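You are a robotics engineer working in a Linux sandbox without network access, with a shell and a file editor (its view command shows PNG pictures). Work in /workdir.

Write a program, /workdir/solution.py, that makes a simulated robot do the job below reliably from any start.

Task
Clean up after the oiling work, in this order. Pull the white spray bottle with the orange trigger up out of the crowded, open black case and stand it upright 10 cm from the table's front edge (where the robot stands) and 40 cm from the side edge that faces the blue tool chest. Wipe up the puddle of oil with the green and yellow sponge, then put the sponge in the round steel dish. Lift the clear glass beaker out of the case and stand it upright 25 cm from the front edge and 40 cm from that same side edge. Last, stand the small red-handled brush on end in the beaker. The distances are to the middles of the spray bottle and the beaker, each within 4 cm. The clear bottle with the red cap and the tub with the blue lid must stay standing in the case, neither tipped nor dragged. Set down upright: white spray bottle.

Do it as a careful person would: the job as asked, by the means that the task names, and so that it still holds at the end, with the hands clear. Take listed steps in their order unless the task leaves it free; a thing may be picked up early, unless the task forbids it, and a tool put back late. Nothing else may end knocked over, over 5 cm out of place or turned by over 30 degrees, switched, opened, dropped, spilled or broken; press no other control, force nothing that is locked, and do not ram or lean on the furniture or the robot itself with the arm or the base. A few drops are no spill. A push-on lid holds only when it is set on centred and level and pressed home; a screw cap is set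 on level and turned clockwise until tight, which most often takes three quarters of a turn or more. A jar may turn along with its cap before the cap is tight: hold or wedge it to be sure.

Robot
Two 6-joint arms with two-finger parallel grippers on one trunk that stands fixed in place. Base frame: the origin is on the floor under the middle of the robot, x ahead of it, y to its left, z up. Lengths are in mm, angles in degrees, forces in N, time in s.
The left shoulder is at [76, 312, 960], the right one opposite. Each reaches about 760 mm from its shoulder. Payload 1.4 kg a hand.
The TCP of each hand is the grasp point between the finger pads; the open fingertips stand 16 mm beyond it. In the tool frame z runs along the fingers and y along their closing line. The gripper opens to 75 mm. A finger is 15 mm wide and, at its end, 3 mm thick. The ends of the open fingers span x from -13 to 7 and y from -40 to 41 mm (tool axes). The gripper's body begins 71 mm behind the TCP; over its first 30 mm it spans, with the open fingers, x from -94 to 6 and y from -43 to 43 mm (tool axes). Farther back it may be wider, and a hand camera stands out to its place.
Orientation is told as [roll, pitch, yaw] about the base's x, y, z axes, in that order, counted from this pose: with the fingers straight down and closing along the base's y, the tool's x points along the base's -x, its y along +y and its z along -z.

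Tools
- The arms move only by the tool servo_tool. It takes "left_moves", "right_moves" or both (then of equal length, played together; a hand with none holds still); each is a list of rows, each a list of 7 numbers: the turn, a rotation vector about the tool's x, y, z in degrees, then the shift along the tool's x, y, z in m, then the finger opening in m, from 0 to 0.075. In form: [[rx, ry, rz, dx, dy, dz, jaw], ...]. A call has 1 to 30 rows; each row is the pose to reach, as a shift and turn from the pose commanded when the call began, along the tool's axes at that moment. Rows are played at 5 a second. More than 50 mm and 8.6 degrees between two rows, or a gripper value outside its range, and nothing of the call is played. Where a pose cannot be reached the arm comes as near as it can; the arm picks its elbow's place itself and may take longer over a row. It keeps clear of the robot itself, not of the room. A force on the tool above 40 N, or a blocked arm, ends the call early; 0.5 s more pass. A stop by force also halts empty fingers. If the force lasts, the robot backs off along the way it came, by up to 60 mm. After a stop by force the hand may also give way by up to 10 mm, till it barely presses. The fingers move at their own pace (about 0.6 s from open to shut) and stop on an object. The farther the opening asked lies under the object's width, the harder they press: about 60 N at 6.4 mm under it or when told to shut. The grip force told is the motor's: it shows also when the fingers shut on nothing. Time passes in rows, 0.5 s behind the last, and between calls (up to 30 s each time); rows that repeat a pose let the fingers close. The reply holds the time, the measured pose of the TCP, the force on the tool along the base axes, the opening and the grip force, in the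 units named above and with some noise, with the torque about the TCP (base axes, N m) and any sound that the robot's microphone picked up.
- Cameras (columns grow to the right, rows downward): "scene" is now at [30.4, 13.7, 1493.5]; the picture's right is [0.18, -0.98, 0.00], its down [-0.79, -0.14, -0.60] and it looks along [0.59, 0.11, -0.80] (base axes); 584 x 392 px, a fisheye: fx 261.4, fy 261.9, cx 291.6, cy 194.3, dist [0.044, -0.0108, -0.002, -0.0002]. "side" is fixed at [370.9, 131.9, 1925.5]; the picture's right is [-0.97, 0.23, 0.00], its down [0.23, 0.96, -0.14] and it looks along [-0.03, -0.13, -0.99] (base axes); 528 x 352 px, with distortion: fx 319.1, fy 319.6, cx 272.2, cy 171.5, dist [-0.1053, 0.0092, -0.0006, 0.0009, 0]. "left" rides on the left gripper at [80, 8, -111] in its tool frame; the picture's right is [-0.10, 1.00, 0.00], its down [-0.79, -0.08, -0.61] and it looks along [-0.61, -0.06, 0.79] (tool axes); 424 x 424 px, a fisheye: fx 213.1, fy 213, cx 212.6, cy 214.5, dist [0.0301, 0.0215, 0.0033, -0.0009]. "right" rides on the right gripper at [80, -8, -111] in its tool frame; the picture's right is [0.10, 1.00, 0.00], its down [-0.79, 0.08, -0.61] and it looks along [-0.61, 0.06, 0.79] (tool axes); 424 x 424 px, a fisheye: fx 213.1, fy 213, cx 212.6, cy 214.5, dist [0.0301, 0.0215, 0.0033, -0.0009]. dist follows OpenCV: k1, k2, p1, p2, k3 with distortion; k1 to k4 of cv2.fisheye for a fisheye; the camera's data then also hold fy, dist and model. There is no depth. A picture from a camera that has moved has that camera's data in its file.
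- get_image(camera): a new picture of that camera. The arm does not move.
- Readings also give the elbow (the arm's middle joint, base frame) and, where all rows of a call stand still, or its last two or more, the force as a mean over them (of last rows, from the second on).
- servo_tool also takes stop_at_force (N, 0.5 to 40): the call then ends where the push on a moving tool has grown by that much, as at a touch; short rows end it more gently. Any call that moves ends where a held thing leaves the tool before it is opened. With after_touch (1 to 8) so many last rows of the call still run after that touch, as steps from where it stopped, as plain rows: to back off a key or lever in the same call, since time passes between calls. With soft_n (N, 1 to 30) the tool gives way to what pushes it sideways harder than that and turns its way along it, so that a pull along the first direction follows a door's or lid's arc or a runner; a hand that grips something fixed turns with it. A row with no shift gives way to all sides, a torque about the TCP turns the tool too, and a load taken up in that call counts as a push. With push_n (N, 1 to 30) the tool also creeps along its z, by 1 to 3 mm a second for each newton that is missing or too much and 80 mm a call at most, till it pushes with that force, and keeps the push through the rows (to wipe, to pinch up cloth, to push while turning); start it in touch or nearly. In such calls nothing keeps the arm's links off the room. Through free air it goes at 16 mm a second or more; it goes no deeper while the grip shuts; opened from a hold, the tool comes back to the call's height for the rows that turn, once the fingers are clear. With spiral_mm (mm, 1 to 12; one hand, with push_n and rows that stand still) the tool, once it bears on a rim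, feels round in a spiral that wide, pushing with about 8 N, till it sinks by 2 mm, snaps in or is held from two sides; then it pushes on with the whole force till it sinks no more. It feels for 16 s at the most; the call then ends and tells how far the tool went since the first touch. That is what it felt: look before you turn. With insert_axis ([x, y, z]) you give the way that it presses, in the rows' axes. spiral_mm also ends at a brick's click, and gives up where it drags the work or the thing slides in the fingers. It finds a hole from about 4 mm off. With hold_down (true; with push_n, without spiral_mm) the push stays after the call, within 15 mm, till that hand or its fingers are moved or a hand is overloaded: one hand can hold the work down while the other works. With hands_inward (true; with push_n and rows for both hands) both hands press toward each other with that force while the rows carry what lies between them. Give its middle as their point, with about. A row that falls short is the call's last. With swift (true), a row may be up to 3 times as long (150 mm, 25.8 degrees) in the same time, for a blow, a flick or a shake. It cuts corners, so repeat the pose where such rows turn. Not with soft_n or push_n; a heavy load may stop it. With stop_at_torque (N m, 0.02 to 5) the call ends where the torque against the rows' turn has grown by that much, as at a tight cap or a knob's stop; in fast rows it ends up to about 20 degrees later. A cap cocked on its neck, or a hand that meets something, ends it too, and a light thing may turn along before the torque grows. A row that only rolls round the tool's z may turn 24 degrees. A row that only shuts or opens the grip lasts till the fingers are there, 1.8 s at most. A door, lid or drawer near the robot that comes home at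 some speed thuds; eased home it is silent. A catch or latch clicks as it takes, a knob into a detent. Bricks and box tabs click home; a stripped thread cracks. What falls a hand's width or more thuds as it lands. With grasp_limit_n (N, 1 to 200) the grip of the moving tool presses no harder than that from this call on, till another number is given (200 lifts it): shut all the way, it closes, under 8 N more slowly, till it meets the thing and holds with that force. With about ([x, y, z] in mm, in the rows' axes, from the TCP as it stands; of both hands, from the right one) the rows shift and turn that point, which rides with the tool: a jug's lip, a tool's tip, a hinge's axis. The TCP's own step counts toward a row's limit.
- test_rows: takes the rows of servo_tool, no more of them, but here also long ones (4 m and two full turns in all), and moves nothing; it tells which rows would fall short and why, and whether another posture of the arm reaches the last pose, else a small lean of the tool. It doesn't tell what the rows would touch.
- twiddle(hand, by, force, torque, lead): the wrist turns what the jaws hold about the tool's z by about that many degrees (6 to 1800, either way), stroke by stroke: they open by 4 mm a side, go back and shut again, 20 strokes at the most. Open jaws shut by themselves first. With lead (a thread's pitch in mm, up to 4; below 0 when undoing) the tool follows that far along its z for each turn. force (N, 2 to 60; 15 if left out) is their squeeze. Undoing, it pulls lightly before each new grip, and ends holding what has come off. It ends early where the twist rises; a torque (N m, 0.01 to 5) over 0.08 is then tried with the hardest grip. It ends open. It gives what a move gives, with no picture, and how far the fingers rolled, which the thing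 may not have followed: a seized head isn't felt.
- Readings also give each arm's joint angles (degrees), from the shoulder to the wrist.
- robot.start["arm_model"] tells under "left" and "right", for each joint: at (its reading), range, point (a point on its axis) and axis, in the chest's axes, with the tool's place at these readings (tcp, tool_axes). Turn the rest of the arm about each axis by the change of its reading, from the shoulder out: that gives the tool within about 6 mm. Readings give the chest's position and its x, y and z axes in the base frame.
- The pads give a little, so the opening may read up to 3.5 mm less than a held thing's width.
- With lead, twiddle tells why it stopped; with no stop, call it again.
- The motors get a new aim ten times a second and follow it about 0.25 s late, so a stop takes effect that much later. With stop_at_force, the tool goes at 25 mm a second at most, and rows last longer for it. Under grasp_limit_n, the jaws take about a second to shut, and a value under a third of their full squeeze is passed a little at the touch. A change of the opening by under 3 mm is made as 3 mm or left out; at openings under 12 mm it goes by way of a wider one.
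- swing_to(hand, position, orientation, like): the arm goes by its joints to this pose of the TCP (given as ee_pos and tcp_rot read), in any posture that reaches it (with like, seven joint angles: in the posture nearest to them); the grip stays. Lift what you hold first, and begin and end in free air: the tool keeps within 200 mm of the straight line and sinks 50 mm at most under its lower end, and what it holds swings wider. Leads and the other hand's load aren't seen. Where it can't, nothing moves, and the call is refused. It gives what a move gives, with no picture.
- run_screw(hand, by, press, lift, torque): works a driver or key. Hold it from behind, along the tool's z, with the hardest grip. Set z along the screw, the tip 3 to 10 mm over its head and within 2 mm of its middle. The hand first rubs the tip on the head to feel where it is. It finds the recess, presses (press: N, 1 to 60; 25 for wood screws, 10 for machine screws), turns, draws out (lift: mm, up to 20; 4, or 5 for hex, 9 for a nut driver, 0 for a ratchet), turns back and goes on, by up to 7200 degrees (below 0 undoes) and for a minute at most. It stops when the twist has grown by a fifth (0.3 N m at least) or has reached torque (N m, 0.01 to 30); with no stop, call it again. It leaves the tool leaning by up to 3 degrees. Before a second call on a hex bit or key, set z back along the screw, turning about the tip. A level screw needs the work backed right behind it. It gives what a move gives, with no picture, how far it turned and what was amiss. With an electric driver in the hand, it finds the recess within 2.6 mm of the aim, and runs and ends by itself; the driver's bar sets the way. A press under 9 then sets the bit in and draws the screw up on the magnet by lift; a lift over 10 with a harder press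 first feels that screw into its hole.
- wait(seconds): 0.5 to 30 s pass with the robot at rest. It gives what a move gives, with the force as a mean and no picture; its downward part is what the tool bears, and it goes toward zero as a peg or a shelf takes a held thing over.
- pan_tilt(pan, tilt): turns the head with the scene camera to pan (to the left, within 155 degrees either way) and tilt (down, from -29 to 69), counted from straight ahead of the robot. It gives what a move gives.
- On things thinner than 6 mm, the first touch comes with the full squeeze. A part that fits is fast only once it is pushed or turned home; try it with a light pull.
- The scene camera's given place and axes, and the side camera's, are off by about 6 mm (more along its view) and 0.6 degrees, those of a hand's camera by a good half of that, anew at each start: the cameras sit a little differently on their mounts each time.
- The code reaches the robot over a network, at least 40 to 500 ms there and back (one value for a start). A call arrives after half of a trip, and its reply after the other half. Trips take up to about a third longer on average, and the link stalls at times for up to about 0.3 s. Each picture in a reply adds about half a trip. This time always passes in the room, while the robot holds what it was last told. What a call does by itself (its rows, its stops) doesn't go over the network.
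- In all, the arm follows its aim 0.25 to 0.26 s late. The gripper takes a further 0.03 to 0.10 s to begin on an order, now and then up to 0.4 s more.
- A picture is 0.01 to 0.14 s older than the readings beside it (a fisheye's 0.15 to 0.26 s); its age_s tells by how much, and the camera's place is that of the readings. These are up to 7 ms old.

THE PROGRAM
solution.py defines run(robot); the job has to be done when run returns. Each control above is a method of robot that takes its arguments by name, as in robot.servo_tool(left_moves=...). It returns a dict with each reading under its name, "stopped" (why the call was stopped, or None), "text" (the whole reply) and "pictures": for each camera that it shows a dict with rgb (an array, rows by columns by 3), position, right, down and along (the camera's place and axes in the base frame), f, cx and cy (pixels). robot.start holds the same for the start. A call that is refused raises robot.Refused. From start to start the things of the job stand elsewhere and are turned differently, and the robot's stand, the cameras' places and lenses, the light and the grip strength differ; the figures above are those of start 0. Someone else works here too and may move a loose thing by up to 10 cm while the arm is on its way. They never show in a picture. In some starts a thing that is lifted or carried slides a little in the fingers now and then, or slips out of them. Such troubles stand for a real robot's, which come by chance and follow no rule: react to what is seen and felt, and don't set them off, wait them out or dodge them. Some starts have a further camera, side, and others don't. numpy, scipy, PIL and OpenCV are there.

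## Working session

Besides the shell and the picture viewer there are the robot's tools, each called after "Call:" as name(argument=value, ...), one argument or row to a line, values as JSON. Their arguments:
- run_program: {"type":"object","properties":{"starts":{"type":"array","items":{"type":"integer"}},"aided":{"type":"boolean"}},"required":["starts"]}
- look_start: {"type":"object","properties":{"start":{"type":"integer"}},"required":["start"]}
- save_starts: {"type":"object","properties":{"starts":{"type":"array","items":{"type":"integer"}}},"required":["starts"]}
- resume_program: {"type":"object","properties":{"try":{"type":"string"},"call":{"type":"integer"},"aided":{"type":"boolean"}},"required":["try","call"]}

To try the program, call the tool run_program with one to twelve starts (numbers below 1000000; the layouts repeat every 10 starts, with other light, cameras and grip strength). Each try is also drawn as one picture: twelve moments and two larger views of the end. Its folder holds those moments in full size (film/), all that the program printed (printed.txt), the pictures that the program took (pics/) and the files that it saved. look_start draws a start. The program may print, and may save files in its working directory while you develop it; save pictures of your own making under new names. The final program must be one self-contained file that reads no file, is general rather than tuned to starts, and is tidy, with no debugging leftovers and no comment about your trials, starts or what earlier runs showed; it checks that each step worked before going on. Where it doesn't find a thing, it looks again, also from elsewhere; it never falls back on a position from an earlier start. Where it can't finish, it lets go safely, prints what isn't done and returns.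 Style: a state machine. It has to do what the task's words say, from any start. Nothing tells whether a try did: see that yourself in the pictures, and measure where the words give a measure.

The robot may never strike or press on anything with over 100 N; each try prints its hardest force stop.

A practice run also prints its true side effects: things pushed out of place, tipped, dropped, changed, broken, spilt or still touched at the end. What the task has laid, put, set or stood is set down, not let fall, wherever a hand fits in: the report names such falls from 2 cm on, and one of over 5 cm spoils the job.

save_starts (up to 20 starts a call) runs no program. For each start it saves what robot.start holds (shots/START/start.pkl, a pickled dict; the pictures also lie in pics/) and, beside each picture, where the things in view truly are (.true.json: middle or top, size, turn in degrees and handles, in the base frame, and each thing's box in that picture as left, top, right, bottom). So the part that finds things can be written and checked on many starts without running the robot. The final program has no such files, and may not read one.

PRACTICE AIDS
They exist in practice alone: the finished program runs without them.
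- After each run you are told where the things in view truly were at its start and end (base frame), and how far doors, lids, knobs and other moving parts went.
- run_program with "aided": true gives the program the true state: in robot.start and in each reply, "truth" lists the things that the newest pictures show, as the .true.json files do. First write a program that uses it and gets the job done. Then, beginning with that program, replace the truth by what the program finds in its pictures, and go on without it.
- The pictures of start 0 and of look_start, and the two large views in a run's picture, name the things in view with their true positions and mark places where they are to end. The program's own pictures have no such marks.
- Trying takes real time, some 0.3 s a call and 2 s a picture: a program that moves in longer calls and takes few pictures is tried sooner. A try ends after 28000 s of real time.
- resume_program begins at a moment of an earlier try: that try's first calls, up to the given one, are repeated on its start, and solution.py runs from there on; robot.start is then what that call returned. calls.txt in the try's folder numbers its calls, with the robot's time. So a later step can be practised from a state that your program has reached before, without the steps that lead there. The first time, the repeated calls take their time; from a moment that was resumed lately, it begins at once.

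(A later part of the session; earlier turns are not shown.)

```bash
cd /workdir && sed -n 1,520p solution.py
```

```text
"""Clean up after the oiling work.

Lengths are in mm, angles in degrees, forces in N. A pose is a 4 x 4 matrix. All places are
told in the frame in which the head camera sees the table; each hand camera is tied to that
frame by the wood grain, which also calibrates its arm.
"""
import enum
import itertools
from collections import Counter
from dataclasses import dataclass, replace
from functools import cached_property

import cv2
import numpy as np
from scipy.spatial.transform import Rotation

TABLE_Z = 740.0
UP = np.array([0.0, 0.0, 1.0])


class Trouble(Exception):
    """A step did not work; the text says why."""


# ------------------------------------------------------------------ geometry

def shift(*offset):
    """The pose that only shifts, by x, y, z or by an array of such offsets."""
    offset = np.asarray(offset[0] if len(offset) == 1 else offset, float)
    pose = np.tile(np.eye(4), offset.shape[:-1] + (1, 1))
    pose[..., :3, 3] = offset
    return pose


def turn(*vector):
    """The pose that only turns, by a rotation vector or by an array of them."""
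    vector = np.asarray(vector[0] if len(vector) == 1 else vector, float)
    pose = shift(np.zeros_like(vector))
    matrices = Rotation.from_rotvec(vector.reshape(-1, 3), degrees=True).as_matrix()
    pose[..., :3, :3] = matrices.reshape(vector.shape + (3,))
    return pose


def framed(place, axes):
    """The pose at a place with these x, y and z axes."""
    return shift(place) @ turn(rotation_vector(np.array(axes, float).T))


def position(pose):
    return pose[..., :3, 3]


def rotation_vector(pose):
    vectors = Rotation.from_matrix(pose[..., :3, :3].reshape(-1, 3, 3)).as_rotvec(degrees=True)
    return vectors.reshape(pose.shape[:-2] + (3,))


def invert(pose):
    return np.linalg.inv(pose)


def transform(pose, points):
    """Points (n, 3) carried by one pose or by each of many."""
    return np.asarray(points) @ np.swapaxes(pose[..., :3, :3], -1, -2) + pose[..., None, :3, 3]


def raised(pose, height):
    return shift(0, 0, height) @ pose


def nudged(pose, change):
    """The pose turned about its own place by change[:3] and shifted by change[3:]."""
    result = turn(change[..., :3]) @ pose
    result[..., :3, 3] = position(pose) + change[..., 3:]
    return result


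def difference(pose, base):
    """The change that nudges base into pose."""
    return np.concatenate([rotation_vector(pose @ invert(base)),
                           position(pose) - position(base)], -1)


def line(start, end, step=30.0, step_angle=6.0):
    """Poses on the straight way from start (left out) to end."""
    change = difference(end, start)
    count = int(max(1, np.ceil(norm(change[3:]) / step), np.ceil(norm(change[:3]) / step_angle)))
    return nudged(np.tile(start, (count, 1, 1)), np.arange(1, count + 1)[:, None] / count * change)


def on_table(x, y, yaw=0.0):
    """The pose of a thing that stands on the table."""
    x, y, yaw = np.broadcast_arrays(x, y, yaw)
    return shift(np.stack([x, y, np.full(x.shape, TABLE_Z)], -1)) @ turn(yaw[..., None] * UP)


FINGERS_DOWN = turn(0, 180, 0)


def tool_pose(place, yaw=0.0, lean=0.0):
    """Fingers down at a place, closing level; a positive lean points them towards the yaw."""
    return shift(place) @ turn(0, 0, yaw) @ turn(0, -lean, 0) @ FINGERS_DOWN


def yaw_of(pose):
    return np.degrees(np.arctan2(pose[..., 1, 0], pose[..., 0, 0]))


def heading(vector):
    return float(np.degrees(np.arctan2(vector[1], vector[0])))


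def wrap(angle, period=360.0):
    return (angle + period / 2) % period - period / 2


def norm(vector):
    return np.linalg.norm(vector, axis=-1)


def grid(*axes):
    """All combinations of the given values, along a new last axis."""
    return np.stack(np.meshgrid(*axes, indexing="ij"), -1).astype(float)


def at_height(places, z):
    return np.concatenate([places, np.full(places.shape[:-1] + (1,), float(z))], -1)


def circle(radius, z, count=24, centre=(0, 0)):
    angles = np.linspace(0, 2 * np.pi, count, endpoint=False)
    return at_height(centre + radius * np.stack([np.cos(angles), np.sin(angles)], -1), z)


# ------------------------------------------------------------------ pictures

def blur(image, sigma):
    return cv2.GaussianBlur(image, (0, 0), sigma, borderType=cv2.BORDER_REFLECT)


def disc(radius):
    return cv2.getStructuringElement(cv2.MORPH_ELLIPSE, (2 * radius + 1,) * 2)


def sample(image, pixels):
    """The image at any array of (column, row) places; zero outside."""
    flat = np.asarray(pixels, np.float32).reshape(-1, 2)
    padded = np.pad(flat, ((0, -len(flat) % 1024), (0, 0))).reshape(-1, 1024, 2)
    values = cv2.remap(np.asarray(image, np.float32), padded, None, cv2.INTER_LINEAR)
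    channels = image.shape[2:]
    return values.reshape((-1,) + channels)[:len(flat)].reshape(pixels.shape[:-1] + channels)


def ramp(value, zero, one):
    """0 at zero, 1 at one, and straight in between."""
    return np.clip((value - zero) / (one - zero), 0, 1)


class View:
    """A fisheye picture with its camera's pose, and its colours relative to the table's wood."""

    def __init__(self, picture):
        self.rgb = picture["rgb"].astype(np.float32)
        self.focal = np.array([picture["f"], picture.get("fy", picture["f"])])
        self.centre = np.array([picture["cx"], picture["cy"]])
        self.distortion = np.asarray(picture.get("dist", np.zeros(4)), float)[:4]
        axes = [picture["right"], picture["down"], picture["along"]]
        self.pose = framed(picture["position"], axes)
        rows, columns = self.rgb.shape[:2]
        self.pixels = grid(np.arange(rows), np.arange(columns))[..., ::-1]
        self.open = (norm(self.pixels - self.centre) < 0.53 * columns).astype(np.float32)
        self.screen([])

    def _bend(self, angle):
        return 1 + angle ** 2 * np.polyval(self.distortion[::-1], angle ** 2)

    def project(self, points, pose=None):
        pose = self.pose if pose is None else pose
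        local = (points - position(pose)) @ pose[:3, :3]
        radius = np.hypot(local[..., 0], local[..., 1]) + 1e-9
        angle = np.minimum(np.arctan2(radius, local[..., 2]), 1.7)
        return local[..., :2] * (angle * self._bend(angle) / radius)[..., None] * self.focal \
            + self.centre

    def rays(self, pixels):
        offset = (pixels - self.centre) / self.focal
        radius = norm(offset) + 1e-9
        angle = radius
        for _ in range(6):
            angle = radius / self._bend(angle)
        local = np.concatenate([offset * (np.sin(angle) / radius)[..., None],
                                np.cos(angle)[..., None]], -1)
        return local @ self.pose[:3, :3].T

    def at(self, layer, points):
        return sample(layer, self.project(points))

    def _paint(self, image, points, value):
        outline = cv2.convexHull(self.project(points).round().astype(np.int32))
        cv2.fillConvexPoly(image, outline, value)
        cv2.polylines(image, [outline], True, value, 4)

    def hide(self, points):
        """Leave out what a body with these points covers; to be called before layers are read."""
        self._paint(self.open, points, 0)

    def screen(self, bodies):
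        """From now on count what lies behind these convex bodies as out of sight."""
        self.depth = np.full(self.open.shape, 1e4, np.float32)
        distances = [float(norm(body.mean(0) - position(self.pose))) for body in bodies]
        for index in np.argsort(distances)[::-1]:
            self._paint(self.depth, bodies[index], distances[index])

    def sees(self, points):
        """The pixels of points, and whether nothing known stands before them."""
        pixels = self.project(points)
        return pixels, norm(points - position(self.pose)) < sample(self.depth, pixels)

    def _wood_colour(self, image):
        """The colour of the pale pixels on the table; the hue is read from unclipped ones."""
        rays = self.rays(self.pixels[::2, ::2])
        reach = (TABLE_Z - self.pose[2, 3]) / np.minimum(rays[..., 2], -1e-3)
        x, y, _ = np.moveaxis(position(self.pose) + rays * reach[..., None], -1, 0)
        near = image[::2, ::2][(x > 200) & (x < 1000) & (abs(y) < 800)]
        near = near if len(near) > 200 else image.reshape(-1, 3)
        grey = near.mean(1)
        pale = near[grey > 0.72 * np.percentile(grey, 92)]
        wood = np.median(pale, 0)
        intact = pale[pale.max(1) < 250]
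        if wood.max() > 250 and len(intact):
            red, green, blue = intact.T
            wood[1] = max(wood[1], wood[2] * np.median(green / blue) ** 0.85)
            paling = (blue / green * wood[1] / wood[2]) ** 0.45
            wood[0] = max(wood[0], wood[1] * np.median(red / green * paling))
        return wood

    @cached_property
    def colour(self):
        """The logarithm of each channel over that of the wood; overexposed wood is filled in."""
        image = blur(self.rgb, 0.6) + 4
        red, green, blue = np.moveaxis(np.log(image / self._wood_colour(image)), -1, 0)
        clipped = ramp(image, 248, 255) * ramp(image[..., 2:], 257, 250)
        green += clipped[..., 1] * np.maximum(np.minimum(0.6 * blue, 0.1) - green, 0)
        red += clipped[..., 0] * np.maximum(np.minimum(green - 0.45 * (blue - green), 0.1) - red, 0)
        return np.dstack([red, green, blue])

    @cached_property
    def layers(self):
        """How much each pixel looks like each material, from 0 to 1."""
        light = self.colour.mean(2)
        red = self.colour[..., 0] - self.colour[..., 1]
        blue = self.colour[..., 2] - self.colour[..., 1]
        # The wood's grain cancels out in this mix.
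        tinge = red + 0.45 * blue
        lit = ramp(light, -2.6, -2.0)
        layers = {
            "wood": ramp(light, -0.6, -0.35) * ramp(light, 0.4, 0.25) * ramp(abs(blue), 0.17, 0.11)
            * ramp(abs(tinge), 0.08, 0.05),
            "green": ramp(red, -0.15, -0.45) * ramp(blue, 0.1, -0.05) * lit,
            "red": ramp(red, 0.15, 0.55) * ramp(blue, -0.25, -0.05) * lit,
            "orange": ramp(red, 0.05, 0.2) * ramp(blue, -0.2, -0.55) * lit,
            "foam": ramp(red + 0.75 * blue, -0.25, -0.31) * ramp(blue, 0.1, -0.05) * lit,
            "blue": ramp(blue - red, 0.29, 0.38) * ramp(blue, 0.1, 0.17) * ramp(light, -1.5, -1.1),
            "grey": ramp(blue - red, 0.06, 0.16) * ramp(blue - red, 0.5, 0.36)
            * ramp(light, -1.3, -0.9),
            "dark": ramp(light, -0.5, -1.2),
        }
        layers["oil"] = ramp(tinge, -0.025, -0.07) * ramp(blue, 0.03, -0.03) \
            * ramp(light, -0.8, -0.6) * (1 - cv2.dilate(blur(layers["foam"], 1.0), disc(4)))
        layers["white"] = layers["grey"] * ramp(light, -0.85, -0.5)
        layers["pale"] = np.maximum(layers["grey"], layers["orange"])
        layers["steel"] = ramp(blue - red, 0.08, 0.16) * ramp(blue - red, 0.5, 0.36) \
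            * ramp(light, -1.5, -1.1)
        levels = np.clip(60 * light + 200, 0, 255).astype(np.uint8)
        near, far = ((cv2.medianBlur(levels, width) - 200.0) / 60 for width in (11, 91))
        layers["gleam"] = ramp(light - near, 0.03, 0.3)
        layers["thread"] = ramp(near - light, 0.03, 0.2)
        shade = far - blur(light, 1.5)
        layers["shade"] = ramp(shade, 0.03, 0.12) * ramp(shade, 0.6, 0.4)
        return {name: (layer * self.open).astype(np.float32) for name, layer in layers.items()}

    @cached_property
    def edges(self):
        """The structure tensor of the brightness."""
        down, right = np.gradient(np.log(blur(self.rgb.mean(2), 0.7) + 25))
        return blur(np.dstack([right * right, right * down, down * down]), 1.0)

    def fingertip(self, expected):
        """The pixel of the fingertip near the expected one, if it stands out clearly."""
        zoom = 4
        steps = np.arange(-16, 16, 1 / zoom)
        light = sample(self.colour.mean(2), expected + grid(steps, steps)[..., ::-1])
        dark = light < -0.51
        labels = cv2.connectedComponents(dark.astype(np.uint8))[1]
        finger = dark & (labels == np.bincount(labels[-1][dark[-1]], minlength=2).argmax())
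        top = finger.any(1).argmax()
        if not 4 * zoom < top < len(steps) - 4 * zoom:
            return None
        beyond = light[top - 4 * zoom:top - zoom][:, finger[top + zoom]]
        if not 2 < finger[top + 3 * zoom].sum() / zoom < 7.5 or np.median(beyond) < -0.29:
            return None
        return expected + [steps[finger[top + 2 * zoom]].mean(), steps[top]]


def band_pass(values, mask, fine, wide):
    """The detail between two widths inside a mask, and the weight that it deserves."""
    mask = mask.astype(np.float32)
    near, far = blur(mask, fine), blur(mask, wide)
    detail = blur(values * mask, fine) / (near + 1e-3) - blur(values * mask, wide) / (far + 1e-3)
    return detail, np.clip(2 * near - 1, 0, 1) * mask


def fit_line(points, direction, within):
    """The point and direction of the line, near a direction, that most of the points lie on."""
    best = np.empty((0, 2))
    for angle in np.radians(np.arange(-within, within + 0.1, 0.25) + direction):
        across = points @ [-np.sin(angle), np.cos(angle)]
        order = np.sort(across)
        counts = np.searchsorted(order, order + 5) - np.arange(len(order))
        if counts.max() > len(best):
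            best = points[abs(across - order[counts.argmax()] - 2.5) <= 2.5]
    if len(best) < 60:
        raise Trouble("an edge of the table is not in sight")
    return best.mean(0), np.linalg.svd(best - best.mean(0), full_matrices=False)[2][0]


class Table:
    """The table top as the head camera sees it: its corner, its edges and its grain."""

    STEP = 2.5
    CELLS = at_height(grid(np.arange(100, 1100, STEP), np.arange(-750, 950, STEP)), TABLE_Z)
    COARSE, FINE = (2.8, 12.0), (1.2, 5.6)

    def __init__(self, views):
        self.grain = np.mean([view.at(self._grain(view), self.CELLS) for view in views], 0)
        wood = np.mean([view.at(view.layers["wood"], self.CELLS) for view in views], 0) > 0.6
        opened = cv2.morphologyEx(wood.astype(np.uint8), cv2.MORPH_OPEN, disc(2))
        count, labels, stats, _ = cv2.connectedComponentsWithStats(opened)
        if count < 2 or stats[1:, 4].max() * self.STEP ** 2 < 2e5:
            raise Trouble("the table is not in sight")
        top = labels == 1 + stats[1:, 4].argmax()
        front, along_front = fit_line(self._edge(top, 0), 90, 35)
        yaw = wrap(heading(along_front) - 90, 180)
        side, along_side = fit_line(self._edge(top, 1), yaw, 2)
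        reach = np.linalg.solve(np.stack([along_front, -along_side], 1), side - front)[0]
        # x runs inwards from the front edge, y inwards from the edge beside the tool chest.
        self.corner = on_table(*(front + reach * along_front), yaw)
        self.inside = transform(invert(self.corner), self.CELLS)[..., :2].min(-1)
        if (top & (self.inside < -20)).sum() > 400:
            raise Trouble("an edge of the table is hidden")
        self.wood = cv2.erode((wood & (self.inside > 0)).astype(np.uint8), disc(2)) > 0
        places = grid(np.arange(0, 560, 4), np.arange(0, 900, 4)).reshape(-1, 2)
        self.places = transform(self.corner, at_height(places, 0))[:, :2]

    @staticmethod
    def _grain(view):
        return 0.4 * view.colour[..., 1] + 0.6 * view.colour[..., 2]

    def _edge(self, top, axis):
        """The places where the top begins along an axis: the innermost steep fall of light."""
        light = np.moveaxis(np.exp(self.grain), axis, 0)
        top, cells = np.moveaxis(top, axis, 0), np.moveaxis(self.CELLS, axis, 0)
        points = []
        for column, first in enumerate(top.argmax(0)):
            if 6 < first < len(top) - 30 and top[first:first + 16, column].all():
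                profile = light[first - 5:first + 16, column]
                level = np.median(profile[-5:])
                below = np.flatnonzero(profile[:-5] < 0.8 * level)
                if len(below):
                    last = below[-1]
                    part = ramp(0.8 * level, profile[last], profile[last + 1] + 1e-6)
                    place = cells[first - 5 + last, column, :2].copy()
                    place[axis] += (part - 0.4) * self.STEP
                    points.append(place)
        if len(points) < 60:
            raise Trouble("an edge of the table is not in sight")
        return np.array(points)

    def spot(self, from_front, from_side):
        return transform(self.corner, [[from_front, from_side, 0]])[0, :2]

    def cell(self, places):
        return ((places[..., :2] - self.CELLS[0, 0, :2]) / self.STEP)[..., ::-1]

    def register(self, view, search):
        """The camera pose under which the view's grain lies on the table's, and how sure that is.

        With search, turns of several degrees are tried first. Returns None without a good match.
        """
        reach = norm(self.CELLS[..., :2] - position(view.pose)[:2])
        steep = reach < 2.3 * (view.pose[2, 3] - TABLE_Z)
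        rows, columns = np.nonzero(steep & self.wood)
        if len(rows) < 1500:
            return None
        window = np.s_[rows.min():rows.max() + 1, columns.min():columns.max() + 1]
        cells, usable = self.CELLS[window], (steep & self.wood)[window]
        wood = cv2.erode((view.layers["wood"] > 0.5).astype(np.uint8), disc(2))
        image = np.dstack([blur(self._grain(view), 0.8), wood])

        def laid_flat(pose, widths):
            seen = sample(image, view.project(cells, pose))
            return band_pass(seen[..., 0], usable & (seen[..., 1] > 0.9), *widths)

        pose = view.pose
        if search:
            pose = self._search_turn(pose, cells, *laid_flat(pose, self.COARSE))
        prior = np.diag([1 / 5.0 ** 2] * 3 + [1 / 25.0 ** 2] * 3)
        for widths in [self.COARSE] * 4 + [self.FINE] * 6:
            seen, weight = laid_flat(pose, widths)
            used = weight > 0.3
            if used.sum() < 1200:
                return None
            known = band_pass(self.grain[window], weight > 0, *widths)[0]
            seen *= known[used].std() / (seen[used].std() + 1e-9)
            slope = np.stack(np.gradient((seen + known) / 2, self.STEP), -1)[used]
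            rays = cells[used] - position(pose)
            slope = np.column_stack([slope, -(slope * rays[:, :2]).sum(1) / rays[:, 2]])
            jacobian = np.hstack([np.radians(np.cross(rays, slope)), slope])
            miss = (seen - known)[used]
            scale = 1.48 * np.median(abs(miss)) + 1e-6
            noise = 3.5 * widths[0] * scale * (1 + (miss / 2 / scale) ** 2)
            trust = weight[used] / noise ** 2
            information = jacobian.T * trust @ jacobian + prior
            pull = jacobian.T * trust @ miss - prior @ difference(pose, view.pose)
            step = 1.3 * np.linalg.solve(information, pull)
            pose = nudged(pose, step)
        match = np.corrcoef(np.clip([seen[used], known[used]], -0.04, 0.04))[0, 1]
        settled = abs(step).max() < 0.6
        return (pose, np.linalg.inv(information)) if settled and match > 0.55 else None

    def _search_turn(self, pose, cells, seen, weight):
        """The turn of the camera, in coarse steps, under which the grain matches best."""
        chosen = np.flatnonzero(weight > 0.5)
        if len(chosen) < 500:
            return pose
        chosen = chosen[::max(1, len(chosen) // 1200)]
        values = np.clip(seen.ravel()[chosen], -0.04, 0.04)
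        rays = cells.reshape(-1, 3)[chosen] - position(pose)
        steps = np.arange(-7.5, 7.6, 1.25)
        turns = grid(steps, steps, steps).reshape(-1, 3)
        pivot = transform(pose, [[0, 0, 135]])[0]
        poses = shift(pivot) @ turn(turns) @ shift(-pivot) @ pose
        rays = transform(turn(turns), rays)
        origins = position(poses)[:, None]
        places = origins + rays * ((TABLE_Z - origins[..., 2]) / rays[..., 2])[..., None]
        known, known_weight = band_pass(self.grain, self.wood, *self.COARSE)
        known = sample(np.clip(known, -0.04, 0.04) * known_weight, self.cell(places))
        return poses[np.argmax(known @ values / (norm(known) + 1e-3))]


# ------------------------------------------------------------------ things

def patch(xs, ys, zs):
    return grid(*map(np.atleast_1d, (xs, ys, zs))).reshape(-1, 3)


def frame(half_x, half_y, z, corner=8, centre=(0, 0)):
    """Points along the straight parts of a rectangle's outline."""
    xs = np.linspace(corner - half_x, half_x - corner, 7)
    ys = np.linspace(corner - half_y, half_y - corner, 7)
    sides = [patch(xs, [-half_y, half_y], z), patch([-half_x, half_x], ys, z)]
    return np.vstack(sides) + [*centre, 0]


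def flanks(profile, z, margin):
    """Points along both sides of a flat shape that is given as (x, half width)."""
    return np.array([(x, side * (half + margin), z) for x, half in profile for side in (-1, 1)])


@dataclass(frozen=True, eq=False)
class Kind:
    """What a thing looks like and what room it takes, in its own frame on the table.

    solids: upright prisms (x, y, half x, half y, corner radius, bottom, top).
    colours: (layer, points, weight); a negative weight asks for the layer's absence. The first
        point of all is the one by which candidates are sought.
    rings: (radius, z, weight) of round outlines; faint: the least contrast that counts on them.
    aura: (layer, weight) for a layer that is to be absent just outside its silhouette.
    glass: whether it is clear: its walls gleam, and over wood its rim and base look dark.
    period: the turn after which it looks the same, 0 if it is round.
    enough: the likeness from which on it counts as seen.
    """
    name: str
    solids: tuple
    colours: tuple = ()
    rings: tuple = ()
    faint: float = 0.04
    aura: tuple = ()
    glass: bool = False
    period: float = 0.0
    enough: float = 0.7

    def _outlines(self, margin=0):
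        """For each solid, points round it at each of several heights."""
        for x, y, half_x, half_y, radius, bottom, top in self.solids:
            ring = circle(radius + margin, 0, 12)
            ring += np.sign(ring.round(3)) * [half_x - radius, half_y - radius, 0] + [x, y, 0]
            yield ring + np.linspace(bottom, top, 2 + (top - bottom) // 45)[:, None, None] * UP

    @cached_property
    def slabs(self):
        return [np.vstack(pair) for rings in self._outlines() for pair in zip(rings, rings[1:])]

    @cached_property
    def hull(self):
        return np.vstack([np.vstack(rings) for rings in self._outlines()])

    @cached_property
    def surroundings(self):
        points = np.vstack([np.vstack(rings) for rings in self._outlines(7)])
        return points[self.distance(points) > 5]

    def distance(self, points):
        """How far points in its frame lie outside it."""
        distances = []
        for x, y, half_x, half_y, radius, bottom, top in self.solids:
            beside = abs(points[..., :2] - [x, y]) - [half_x - radius, half_y - radius]
            beside = norm(np.maximum(beside, 0)) + np.minimum(beside.max(-1), 0) - radius
            above = np.maximum(points[..., 2] - top, bottom - points[..., 2])
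            distances.append(np.hypot(np.maximum(beside, 0), np.maximum(above, 0))
```

```bash
cd /workdir && sed -n 520,1030p solution.py
```

```text
            distances.append(np.hypot(np.maximum(beside, 0), np.maximum(above, 0))
                             + np.minimum(np.maximum(beside, above), 0))
        return np.min(distances, 0)


HANDLE_PROFILE = ((-74, 9), (-64, 12), (-52, 11), (-38, 9), (-24, 8), (-10, 11), (0, 16), (8, 18))
BRISTLE_PROFILE = ((46, 20), (56, 20), (66, 20), (76, 20))
BRUSH_PARTS = (("red", HANDLE_PROFILE, (-82, 13), 4.5), ("dark", BRISTLE_PROFILE, (41, 83), 5.5))

SPRAY = Kind(
    "spray bottle", period=360, enough=0.7, aura=("white", 6),
    solids=((0, 0, 42, 26, 22, 0, 105), (0, 0, 30, 20, 18, 105, 150), (9, 0, 49, 12, 4, 150, 225)),
    colours=(("white", patch([8, -22, -7, 23, 40], [0, -10, 10], 223), 3),
             ("white", patch([-30, -10, 15, 42], [-11, 11], 204), 2),
             ("white", patch(-36, [-9, 0, 9], [190, 205]), 1),
             ("orange", patch([50, 56], [-6, 0, 6], 222), 2),
             ("pale", np.vstack([circle(1, z, 10) * [38, 22, 1] for z in (25, 85)]), 1.5),
             ("pale", circle(14, 172, 8), 1)))
SPONGE = Kind(
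    "sponge", period=180, solids=((0, 0, 48, 33, 8, 0, 32),),
    colours=(("green", patch([0, -25, 25], [0, -15, 15], 31), 1),
             ("green", frame(45, 29.5, 31), 2), ("green", frame(51, 35.5, 31), -2)))
BRUSH = Kind(
    "brush", period=360, enough=0.66,
    solids=((-41, 0, 41, 12, 8, 0, 13), (41, 0, 42, 20, 3, 0, 13)),
    colours=(("red", patch([-35, -78, -60, -20, -5, 9], 0, 10), 2),
             ("red", flanks(HANDLE_PROFILE, 8, -3), 2), ("red", flanks(HANDLE_PROFILE, 8, 4), -1.5),
             ("red", np.vstack([patch(17, [-10, 0, 10], 11), patch(-87, [-3, 3], 7)]), -1),
             ("dark", np.vstack([flanks(BRISTLE_PROFILE, 9, -3), patch([46, 79], [-8, 8], 9)]), 2),
             ("dark", np.vstack([flanks(BRISTLE_PROFILE, 6, 6), patch(89, [-8, 8], 6)]), -1)))
DISH = Kind(
    "dish", enough=0.58, solids=((0, 0, 75, 75, 75, 0, 42),), rings=((74, 42, 3), (62, 14, 2.5)),
    colours=(("steel", circle(30, 42, 12), 1.5), ("steel", circle(68, 42), 1),
             ("wood", circle(68, 42), -1), ("steel", circle(81, 42), -2)))
BEAKER = Kind(
    "beaker", enough=0.39, glass=True, faint=0.012, solids=((0, 0, 36, 36, 36, 0, 95),),
    rings=((34.5, 94, 3.5), (32, 3, 3)))
UPRIGHT_BRUSH = Kind("brush on end", solids=((0, 0, 30, 30, 30, 0, 172),))
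BOTTLE = Kind(
    "clear bottle", enough=0.75, solids=((0, 0, 39, 39, 39, 0, 190), (0, 0, 22, 22, 22, 190, 247)),
    colours=(("red", circle(5, 246, 3), 1),
             ("red", np.vstack([circle(15, 245), circle(15, 227)]), 2),
             ("red", circle(34, 237), -1)))
TUB = Kind(
    "tub", solids=((0, 0, 43, 43, 43, 0, 50),),
    colours=(("blue", circle(15, 49, 5), 1), ("blue", circle(39, 49), 2),
             ("blue", circle(50, 49), -1)))
CASE = Kind(
    "case", period=360, enough=0.7,
    solids=((0, 0, 92, 142, 28, 0, 28), (135, 0, 45, 142, 10, 0, 40), (225, 0, 47, 142, 28, 0, 52)),
    colours=(("dark", patch([200, 130, 250], [0, -100, 100], 40), 1),
             ("dark", np.vstack([frame(84, 135, 26, 30), frame(82, 135, 40, 30, (183, 0))]), 2),
             ("dark", np.vstack([patch(np.linspace(-60, 240, 9), [-150, 150], 28),
                                 patch([-112, 282], np.linspace(-100, 100, 6), 36)]), -2)))


@dataclass(frozen=True, eq=False)
class Thing:
    kind: Kind
    pose: np.ndarray
    score: float = 1.0

    @property
    def place(self):
        return position(self.pose)[:2]

    def agrees(self, other):
        change = difference(self.pose, other.pose)
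        return norm(change[3:5]) < 14 and (not self.kind.period or abs(change[2]) < 12)

    def distance(self, points):
        return self.kind.distance((points - position(self.pose)) @ self.pose[:3, :3])


def colour_cue(view, layer, points, wanted=True):
    """How far each point shows a layer, or its absence, and how far it is in sight."""
    pixels, unscreened = view.sees(points)
    seen = sample(view.layers[layer], pixels) * unscreened
    visible = sample(view.open, pixels) * unscreened
    return seen if wanted else visible - seen, visible


def edge_cue(view, points, tangents, faint):
    """How clearly an edge runs through each point along its tangent, and how far it is in sight."""
    pixels, unscreened = view.sees(points)
    along = view.project(points + tangents) - pixels
    u, v = np.moveaxis(along / (norm(along)[..., None] + 1e-9), -1, 0)
    uu, uv, vv = np.moveaxis(sample(view.edges, pixels), -1, 0)
    across = np.sqrt(np.maximum(uu * v * v - 2 * uv * u * v + vv * u * u, 0))
    lengthwise = np.sqrt(np.maximum(uu * u * u + 2 * uv * u * v + vv * v * v, 0))
    strength = np.maximum(across - lengthwise, 0)
    visible = sample(view.open, pixels) * unscreened
    return strength / (strength + faint + lengthwise) * visible, visible


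def wall_points(view, poses, radius, top):
    """Points on both flanks of upright cylinders, as a view has them."""
    sight = (position(poses) - position(view.pose)) * [1, 1, 0]
    sine = np.minimum(radius / norm(sight), 1)[:, None]
    sight /= norm(sight)[:, None]
    beside = np.cross(UP, sight) * np.sqrt(1 - sine ** 2)
    middles = position(poses) - radius * sight * sine
    feet = np.stack([middles + radius * beside, middles - radius * beside], 1)
    return (feet[:, :, None] + np.linspace(10, top - 8, 8)[:, None] * UP).reshape(len(poses), -1, 3)


def aura_cue(kind, view, poses, layer):
    """How far a layer is absent at those points round a thing whose sight lines pass it by."""
    points = kind.surroundings
    rays = points - transform(invert(poses), position(view.pose)[None])
    lines = points[:, None] + rays[:, :, None] / norm(rays)[..., None, None] \
        * np.arange(-200, 120, 25)[:, None]
    beside = kind.distance(lines).min(-1) > 5
    share = beside / np.maximum(beside.mean(-1, keepdims=True), 0.05)
    seen, visible = colour_cue(view, layer, transform(poses, points), wanted=False)
    return seen * share, visible * share


def likeness(kind, view, poses, thorough=True):
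    """How well a view fits a thing of this kind at each of the poses, from 0 to 1."""
    cues = [(abs(weight), *colour_cue(view, layer, transform(poses, points), weight > 0))
            for layer, points, weight in kind.colours]
    for radius, z, weight in kind.rings:
        ring = circle(radius, z, 32)
        cues.append((weight, *edge_cue(view, transform(poses, ring), np.cross(UP, ring) / radius,
                                       kind.faint)))
    if kind.glass:
        radius, top, _ = kind.rings[0]
        cues.append((2, *edge_cue(view, wall_points(view, poses, radius - 1, top), UP, kind.faint)))
        cues.append((2, *colour_cue(view, "gleam", wall_points(view, poses, radius - 2, top))))
        if poses[0, 2, 3] == TABLE_Z:
            base = np.vstack([circle(0.75 * radius, 2, 12), circle(0.35 * radius, 2, 6)])
            cues.append((3, *colour_cue(view, "thread", transform(poses, circle(radius, top, 32)))))
            cues.append((3, *colour_cue(view, "shade", transform(poses, base))))
    if kind.aura and thorough:
        cues.append((kind.aura[1], *aura_cue(kind, view, poses, kind.aura[0])))
    unknown = 0.72 * kind.enough
    fits = [seen.mean(-1) + unknown * (1 - visible.mean(-1)) for _, seen, visible in cues]
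    return np.average(fits, 0, [weight for weight, *_ in cues])


def climb(rate, state, moves):
    """The best state near a first one, by ever finer moves, and its rating."""
    for step in (3, 3, 3, 1.5, 1.5, 0.7, 0.7, 0.35):
        ratings = rate(state + step * moves)
        state = state + step * moves[ratings.argmax()]
    return state, ratings.max()


def locate(kind, views, places, floor, contents):
    """The thing of this kind that fits the views best at one of the places, however poorly.

    contents: things that are expected to stand in its first solid.
    """
    def rate(states, thorough=True):
        poses = raised(on_table(*states.T), floor)
        fits = np.mean([likeness(kind, view, poses, thorough) for view in views], 0)
        for thing in contents:
            offsets = position(invert(poses) @ thing.pose)[:, :2]
            fits += 0.04 * (abs(offsets) + 15 < kind.solids[0][2:4]).all(1)
        return fits

    if kind.colours and not kind.rings:
        layer, points, _ = kind.colours[0]
        spots = at_height(places, TABLE_Z + floor + points[0, 2])
        hints = np.max([view.at(view.layers[layer], spots) for view in views], 0)
        places = places[np.argsort(-hints)[:max(40, (hints > 0.5).sum())]]
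        places = places[::max(1, len(places) * int(max(1, kind.period / 10)) // 30000)]
    yaws = np.arange(0, kind.period or 1, 10)
    states = np.hstack([np.repeat(places, len(yaws), 0), np.tile(yaws, len(places))[:, None]])
    if kind.period:
        states[:, :2] -= transform(turn(states[:, 2:] * UP), points[:1])[:, 0, :2]
    batches = np.array_split(states, 1 + len(states) // 4000)
    scores = np.concatenate([rate(batch, thorough=False) for batch in batches])
    states = states[np.argsort(-scores)[:400]]
    scores = rate(states)
    moves = grid([0, -1, 1], [0, -1, 1], [0, -1, 1] if kind.period else [0]).reshape(-1, 3)
    found = []
    for _ in range(3):
        first = states[scores.argmax()]
        alike = (norm(states[:, :2] - first[:2]) < 15) & (abs(wrap(states[:, 2] - first[2])) < 30)
        scores[alike] = -1
        state, score = climb(rate, first, moves)
        found.append(Thing(kind, raised(on_table(*state), floor), score))
    return max(found, key=lambda thing: thing.score)


def outline_cue(view, poses, layer, profile, ends, half_thickness):
    """How well a layer fills a flat part of the brush at each pose, seen from any side."""
    lengths, halves = np.array(profile, float).T
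    spine = transform(poses, patch(lengths, 0, 6.5))
    across = np.cross(poses[:, None, :3, 0], spine - position(view.pose))
    across /= norm(across)[..., None]
    wide, thick = np.moveaxis(across @ poses[:, :3, 1:3], -1, 0)
    widths = np.hypot(halves * wide, half_thickness * thick)[..., None]

    def share(margin):
        tips = transform(poses, patch([ends[0] - margin, ends[1] + margin], 0, 6.5))
        sides = [spine + side * (widths + margin) * across for side in (-1, 1)]
        return view.at(view.layers[layer], np.hstack([tips, tips, *sides])).mean(1)

    return share(-3) - share(3)


def locate_held_brush(views, expected):
    """The brush near the pose in which a hand is thought to hold it by the handle."""
    def poses_of(states):
        turns = np.insert(states[..., 3:], 0, 0, -1)
        return expected @ shift(states[..., :3] - [54, 0, 0]) @ turn(turns) @ shift(54, 0, 0)

    def rate(states):
        poses = poses_of(states)
        fits = [outline_cue(view, poses, *part) for view in views for part in BRUSH_PARTS]
        return np.mean(fits, 0) - 0.02 * ((states / [10, 12, 12, 8, 3]) ** 2).sum(1)

    steps = np.arange(-20, 21, 4)
    states = grid([0, -6, 6], steps, steps, steps, [0]).reshape(-1, 5)
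    moves = grid(*[[0, -1, 1]] * 5).reshape(-1, 5)
    state, score = climb(rate, states[rate(states).argmax()], moves)
    return Thing(BRUSH, poses_of(state), score)


# ------------------------------------------------------------------ arms

OPEN = 75.0


def skew(vector):
    return np.swapaxes(np.cross(vector[..., None, :], np.eye(3)), -1, -2)


def finger_points(jaw):
    """Points on the outline of both fingers, in tool axes."""
    points = []
    for z, back, thickness in ((16, -7, 3), (8, -14, 4), (0, -21, 6), (-16, -36, 11),
                               (-33, -52, 18), (-50, -76, 30), (-62, -100, 37)):
        for x in np.linspace(back, 6, 2 + (6 - back) // 22):
            points += [(x, side * (jaw / 2 + depth), z)
                       for side in (-1, 1) for depth in (0, thickness)]
    return np.array(points, float)


HAND_CAMERA = (85, 0, -116)
# The rest of the hand as balls (x, y, z, radius) in tool axes: body, motor, camera and its stalk.
HAND_BALLS = np.array(
    [(x, y, -75, 13) for x in (-88, -60, -33, -6) for y in (-33, 0, 33)]
    + [(-44, 0, -112, 32), (-44, 0, -150, 36)]
    + [(*HAND_CAMERA, 24), (25, 0, -118, 12), (52, 0, -118, 12)], float)
PALM = patch([-100, -45, 6], [-50, -25, 0, 25, 50], [-62, -110])


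@dataclass(frozen=True, eq=False)
class Load:
    """A thing in a hand; grip is the tool's pose in the thing's frame."""
    kind: Kind
    grip: np.ndarray

    @property
    def points(self):
        return transform(invert(self.grip), self.kind.hull)


class Chain:
    """The kinematics of one arm, for many postures at a time."""

    def __init__(self, model, chest):
        moving = [index for index, (low, high) in enumerate(model["range"]) if high > low]
        self.moving = moving
        self.rest = np.array(model["at"], float)[moving]
        self.low, self.high = np.array(model["range"], float)[moving].T
        self.points = transform(chest, np.array(model["point"], float)[moving])
        axes = np.array(model["axis"], float)[moving] @ chest[:3, :3].T
        self.axes = axes / norm(axes)[:, None]
        self.tool = chest @ framed(model["tcp"], model["tool_axes"])
        # Below this the elbow is so straight that the hand can no longer be steered well.
        self.low[2] = 20.0

    def forward(self, joints):
        """The tool's pose, and a point and the axis of each joint."""
        angles = np.radians(joints - self.rest)[..., None, None]
        cross = skew(self.axes)
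        links = shift(np.zeros(joints.shape + (3,)))
        links[..., :3, :3] += np.sin(angles) * cross + (1 - np.cos(angles)) * cross @ cross
        links[..., :3, 3] = self.points - (links[..., :3, :3] @ self.points[..., None])[..., 0]
        for index in range(1, 6):
            links[..., index, :, :] = links[..., index - 1, :, :] @ links[..., index, :, :]
        points = (links[..., :3, :3] @ self.points[..., None])[..., 0] + position(links)
        axes = (links[..., :3, :3] @ self.axes[..., None])[..., 0]
        return links[..., 5, :, :] @ self.tool, points, axes

    def jacobian(self, joints):
        """The tool's pose, and how a degree at each joint nudges it."""
        pose, points, axes = self.forward(joints)
        swing = np.radians(np.cross(axes, position(pose)[..., None, :] - points))
        return pose, np.swapaxes(np.concatenate([axes, swing], -1), -1, -2)

    def azimuth(self, place):
        """The direction in which a place lies from the shoulder."""
        offset = place[..., :2] - self.points[0, :2]
        return np.degrees(np.arctan2(offset[..., 1], offset[..., 0]))

    def posture(self, azimuth, *others):
        """Joint angles with the arm pointing in a direction."""
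        first = np.asarray(azimuth, float) * np.sign(self.axes[0, 2])
        return np.stack(np.broadcast_arrays(first, *others), -1).astype(float)

    def inverse(self, poses, joints=None):
        """Joint angles for poses, and their least distance from a limit (below 0: out of reach)."""
        if joints is None:
            wrists = position(poses @ shift(-44, 0, -166))
            joints = self.posture(self.azimuth(wrists), 25, 90, 40, 90, 0)
        weights = np.array([3.0, 3.0, 3.0, 1.0, 1.0, 1.0])
        for _ in range(25):
            pose, jacobian = self.jacobian(joints)
            miss = difference(poses, pose) * weights
            if norm(miss).max() < 0.2:
                break
            jacobian = jacobian * weights[:, None]
            square = np.swapaxes(jacobian, -1, -2) @ jacobian + 0.03 * np.eye(6)
            step = np.linalg.solve(square, np.swapaxes(jacobian, -1, -2) @ miss[..., None])[..., 0]
            step *= 25 / np.maximum(abs(step).max(-1, keepdims=True), 25)
            joints = np.clip(joints + step, self.low, self.high)
        return joints, np.where(norm(miss) < 1.0, self.margin(joints), -norm(miss))

    def margin(self, joints):
        """How far the joints are from their limits; the elbow is to keep more distance."""
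        return (np.minimum(joints - self.low, self.high - joints) * [1, 1, 0.4, 1, 1, 1]).min(-1)

    def balls(self, joints):
        """Wrist, forearm and upper arm as balls (x, y, z, radius)."""
        points = self.forward(joints)[1]
        shoulder, elbow, wrist, swivel = (points[..., index, :] for index in range(1, 5))
        centres = [swivel, (swivel + wrist) / 2, (shoulder + elbow) / 2]
        centres += [elbow + part * (wrist - elbow) for part in np.linspace(0, 1, 6)]
        return at_height(np.stack(centres, -2), 45)


class Calibration:
    """A Kalman filter for how the hand and its camera truly lie against the readings.

    Its state holds an offset for each joint, a nudge of the whole arm and one of the camera.
    """

    PIVOT = np.array([450.0, 0.0, TABLE_Z])

    def __init__(self, chain):
        self.chain = chain
        self.state = np.zeros(18)
        self.spread = np.diag(np.array([1, 1, 1, 3, 3, 3] + [0.7] * 3 + [12] * 3
                                       + [0.3] * 3 + [2.5] * 3) ** 2)
        self.fixes = 0

    def _hand_effect(self, joints):
        pose, jacobian = self.chain.jacobian(joints)
        whole = np.tile(np.eye(6), pose.shape[:-2] + (1, 1))
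        whole[..., 3:, :3] = -np.radians(skew(position(pose) - self.PIVOT))
        return np.concatenate([jacobian, whole], -1)

    def error(self, joints):
        """The nudge from the tool's reading to its true pose."""
        return self._hand_effect(joints) @ self.state[:12]

    def mount(self, state=None):
        """The camera's displacement, in tool axes."""
        return nudged(np.eye(4), (self.state if state is None else state)[12:])

    def _update(self, effect, surprise, noise):
        gain = self.spread @ effect.T @ np.linalg.inv(effect @ self.spread @ effect.T + noise)
        self.state = self.state + gain @ surprise
        self.spread = self.spread - gain @ effect @ self.spread

    def learn_pose(self, joints, expected, seen, uncertainty):
        """Take in that the camera, expected at one pose, was found at another."""
        self.spread[:6, :6] += np.diag([0.06, 0.06, 0.06, 0.15, 0.15, 0.15]) ** 2
        tool = self.chain.forward(joints)[0]
        to_camera = np.eye(6)
        to_camera[3:, :3] = -np.radians(skew(position(expected) - position(tool)))
        mount_effect = np.kron(np.eye(2), tool[:3, :3])
        effect = to_camera @ np.hstack([self._hand_effect(joints), mount_effect])
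        noise = 4 * uncertainty + np.diag([0.15] * 3 + [0.7] * 3) ** 2
        self._update(effect, difference(seen, expected), noise)
        self.fixes += 1

    def learn_mount(self, view, camera, jaw):
        """Take in where the fingertips show; camera is its nominal pose in tool axes."""
        for side in (-1, 1):
            tip = np.array([6, side * (jaw / 2 + 1.5), 16])
            expected = view.project(tip, self.mount() @ camera)
            seen = view.fingertip(expected)
            if seen is None:
                continue
            effect = np.stack([view.project(tip, self.mount(self.state + unit) @ camera) - expected
                               for unit in np.eye(18)], 1)
            noise = 1.5 ** 2 * np.eye(2)
            surprise = seen - expected
            if surprise @ np.linalg.solve(effect @ self.spread @ effect.T + noise, surprise) < 11:
                self._update(effect, surprise, noise)


class Link:
    """The robot together with its newest readings."""

    def __init__(self, robot):
        self.robot = robot
        self.readings = robot.start

    def call(self, control, **arguments):
        try:
            reply = getattr(self.robot, control)(**arguments)
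        except self.robot.Refused as refusal:
            raise Trouble(f"{control} was refused: {refusal}") from refusal
        if "left_ee_pos" in reply:
            self.readings = reply
        return reply

    def picture(self, camera):
        return View(self.call("get_image", camera=camera)["pictures"][camera])


class Arm:
    """One arm, moved by true poses."""

    def __init__(self, link, name):
        self.link, self.name = link, name
        start = link.readings
        chest = framed(start["chest position"], start["chest axes"])
        self.chain = Chain(start["arm_model"][name], chest)
        self.calibration = Calibration(self.chain)
        self.jaw = OPEN
        self.load = None
        outwards = 1 if name == "left" else -1
        self.parked = self.chain.posture(65 * outwards, -10, 90, 70, 90, 0)

    def read(self, what):
        return np.array(self.link.readings[f"{self.name}_{what}"], float)

    @property
    def joints(self):
        return self.read("joint angles")[self.chain.moving]

    @property
    def reading(self):
        angles = Rotation.from_euler("xyz", self.read("tcp_rot"), degrees=True)
        return shift(self.read("ee_pos")) @ turn(angles.as_rotvec(degrees=True)) @ FINGERS_DOWN

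    @property
    def pose(self):
        return nudged(self.reading, self.calibration.error(self.joints))

    def pose_at(self, joints):
        return nudged(self.chain.forward(joints)[0], self.calibration.error(joints))

    def as_read(self, poses, joints):
        return nudged(poses, -self.calibration.error(joints))

    def solve(self, poses):
        """Joint angles for true poses, and their margins."""
        joints = self.chain.inverse(poses)[0]
        return self.chain.inverse(self.as_read(poses, joints), joints)

    def eased(self, pose, height):
        """A pose, leaned outwards about a point this far below it until the wrist can take it."""
        pivot = position(pose) - height * UP
        axis = transform(turn(self.chain.azimuth(pivot) * UP), [[0, -1, 0]])[0]
        poses = shift(pivot) @ turn(np.arange(0, 16, 1.5)[:, None] * axis) @ shift(-pivot) @ pose
        return poses[np.minimum(self.solve(poses)[1], 4).argmax()]

    def play(self, readings, hold=1, **options):
        """Play poses, given as they are to read, one a row."""
        for first in range(0, len(readings), 22):
            run_up = line(self.reading, readings[first], 45, 8)
            steps = invert(self.reading) @ np.concatenate([run_up, readings[first + 1:first + 22]])
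            jaws = np.full(len(steps), self.jaw / 1000)
            rows = np.column_stack([rotation_vector(steps), position(steps) / 1000, jaws])
            rows = rows.round(5).tolist()
            moves = {f"{self.name}_moves": rows + rows[-1:] * hold}
            stopped = self.link.call("servo_tool", **moves, **options)["stopped"]
            if stopped:
                raise Trouble(f"a move of the {self.name} arm was stopped: {stopped}")

    def follow(self, target, step=30.0):
        """Go straight to a true pose."""
        poses = line(self.pose, target, step)
        joints, margins = self.solve(poses)
        if margins.min() < -12:
            raise Trouble(f"the {self.name} arm cannot reach along its way")
        self.play(self.as_read(poses, joints))

    def sweep(self, postures, step=36.0):
        """Go through a close series of postures."""
        poses = self.chain.forward(postures)[0]
        changes = difference(poses[1:], poses[:-1])
        rows = np.maximum(norm(changes[:, 3:]), 5.5 * norm(changes[:, :3])) / step + 1e-6
        rows = np.concatenate([[0], rows.cumsum()])
        marks = np.linspace(0, rows[-1], int(rows[-1]) + 2)
        marks = np.sort(np.concatenate([marks[1:], (marks[[0, -2]] + marks[[1, -1]]) / 2]))
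        joints = np.stack([np.interp(marks, rows, angles) for angles in postures.T], 1)
        self.play(self.chain.forward(joints)[0])

    def settle(self, target, tolerance=1.5):
        """Correct what sag and friction have left of the way to a pose."""
        for _ in range(3):
            miss = difference(target, self.pose)
            if norm(miss[3:]) < tolerance and norm(miss[:3]) < 1.0:
                break
            self.follow(target, step=10)

    def creep(self, target, step=14.0, tolerance=1.5):
        """Go straight to a pose in short calls, each making up for what the last one missed."""
        for pose in line(self.pose, target, step):
            self.follow(pose, step=8)
```

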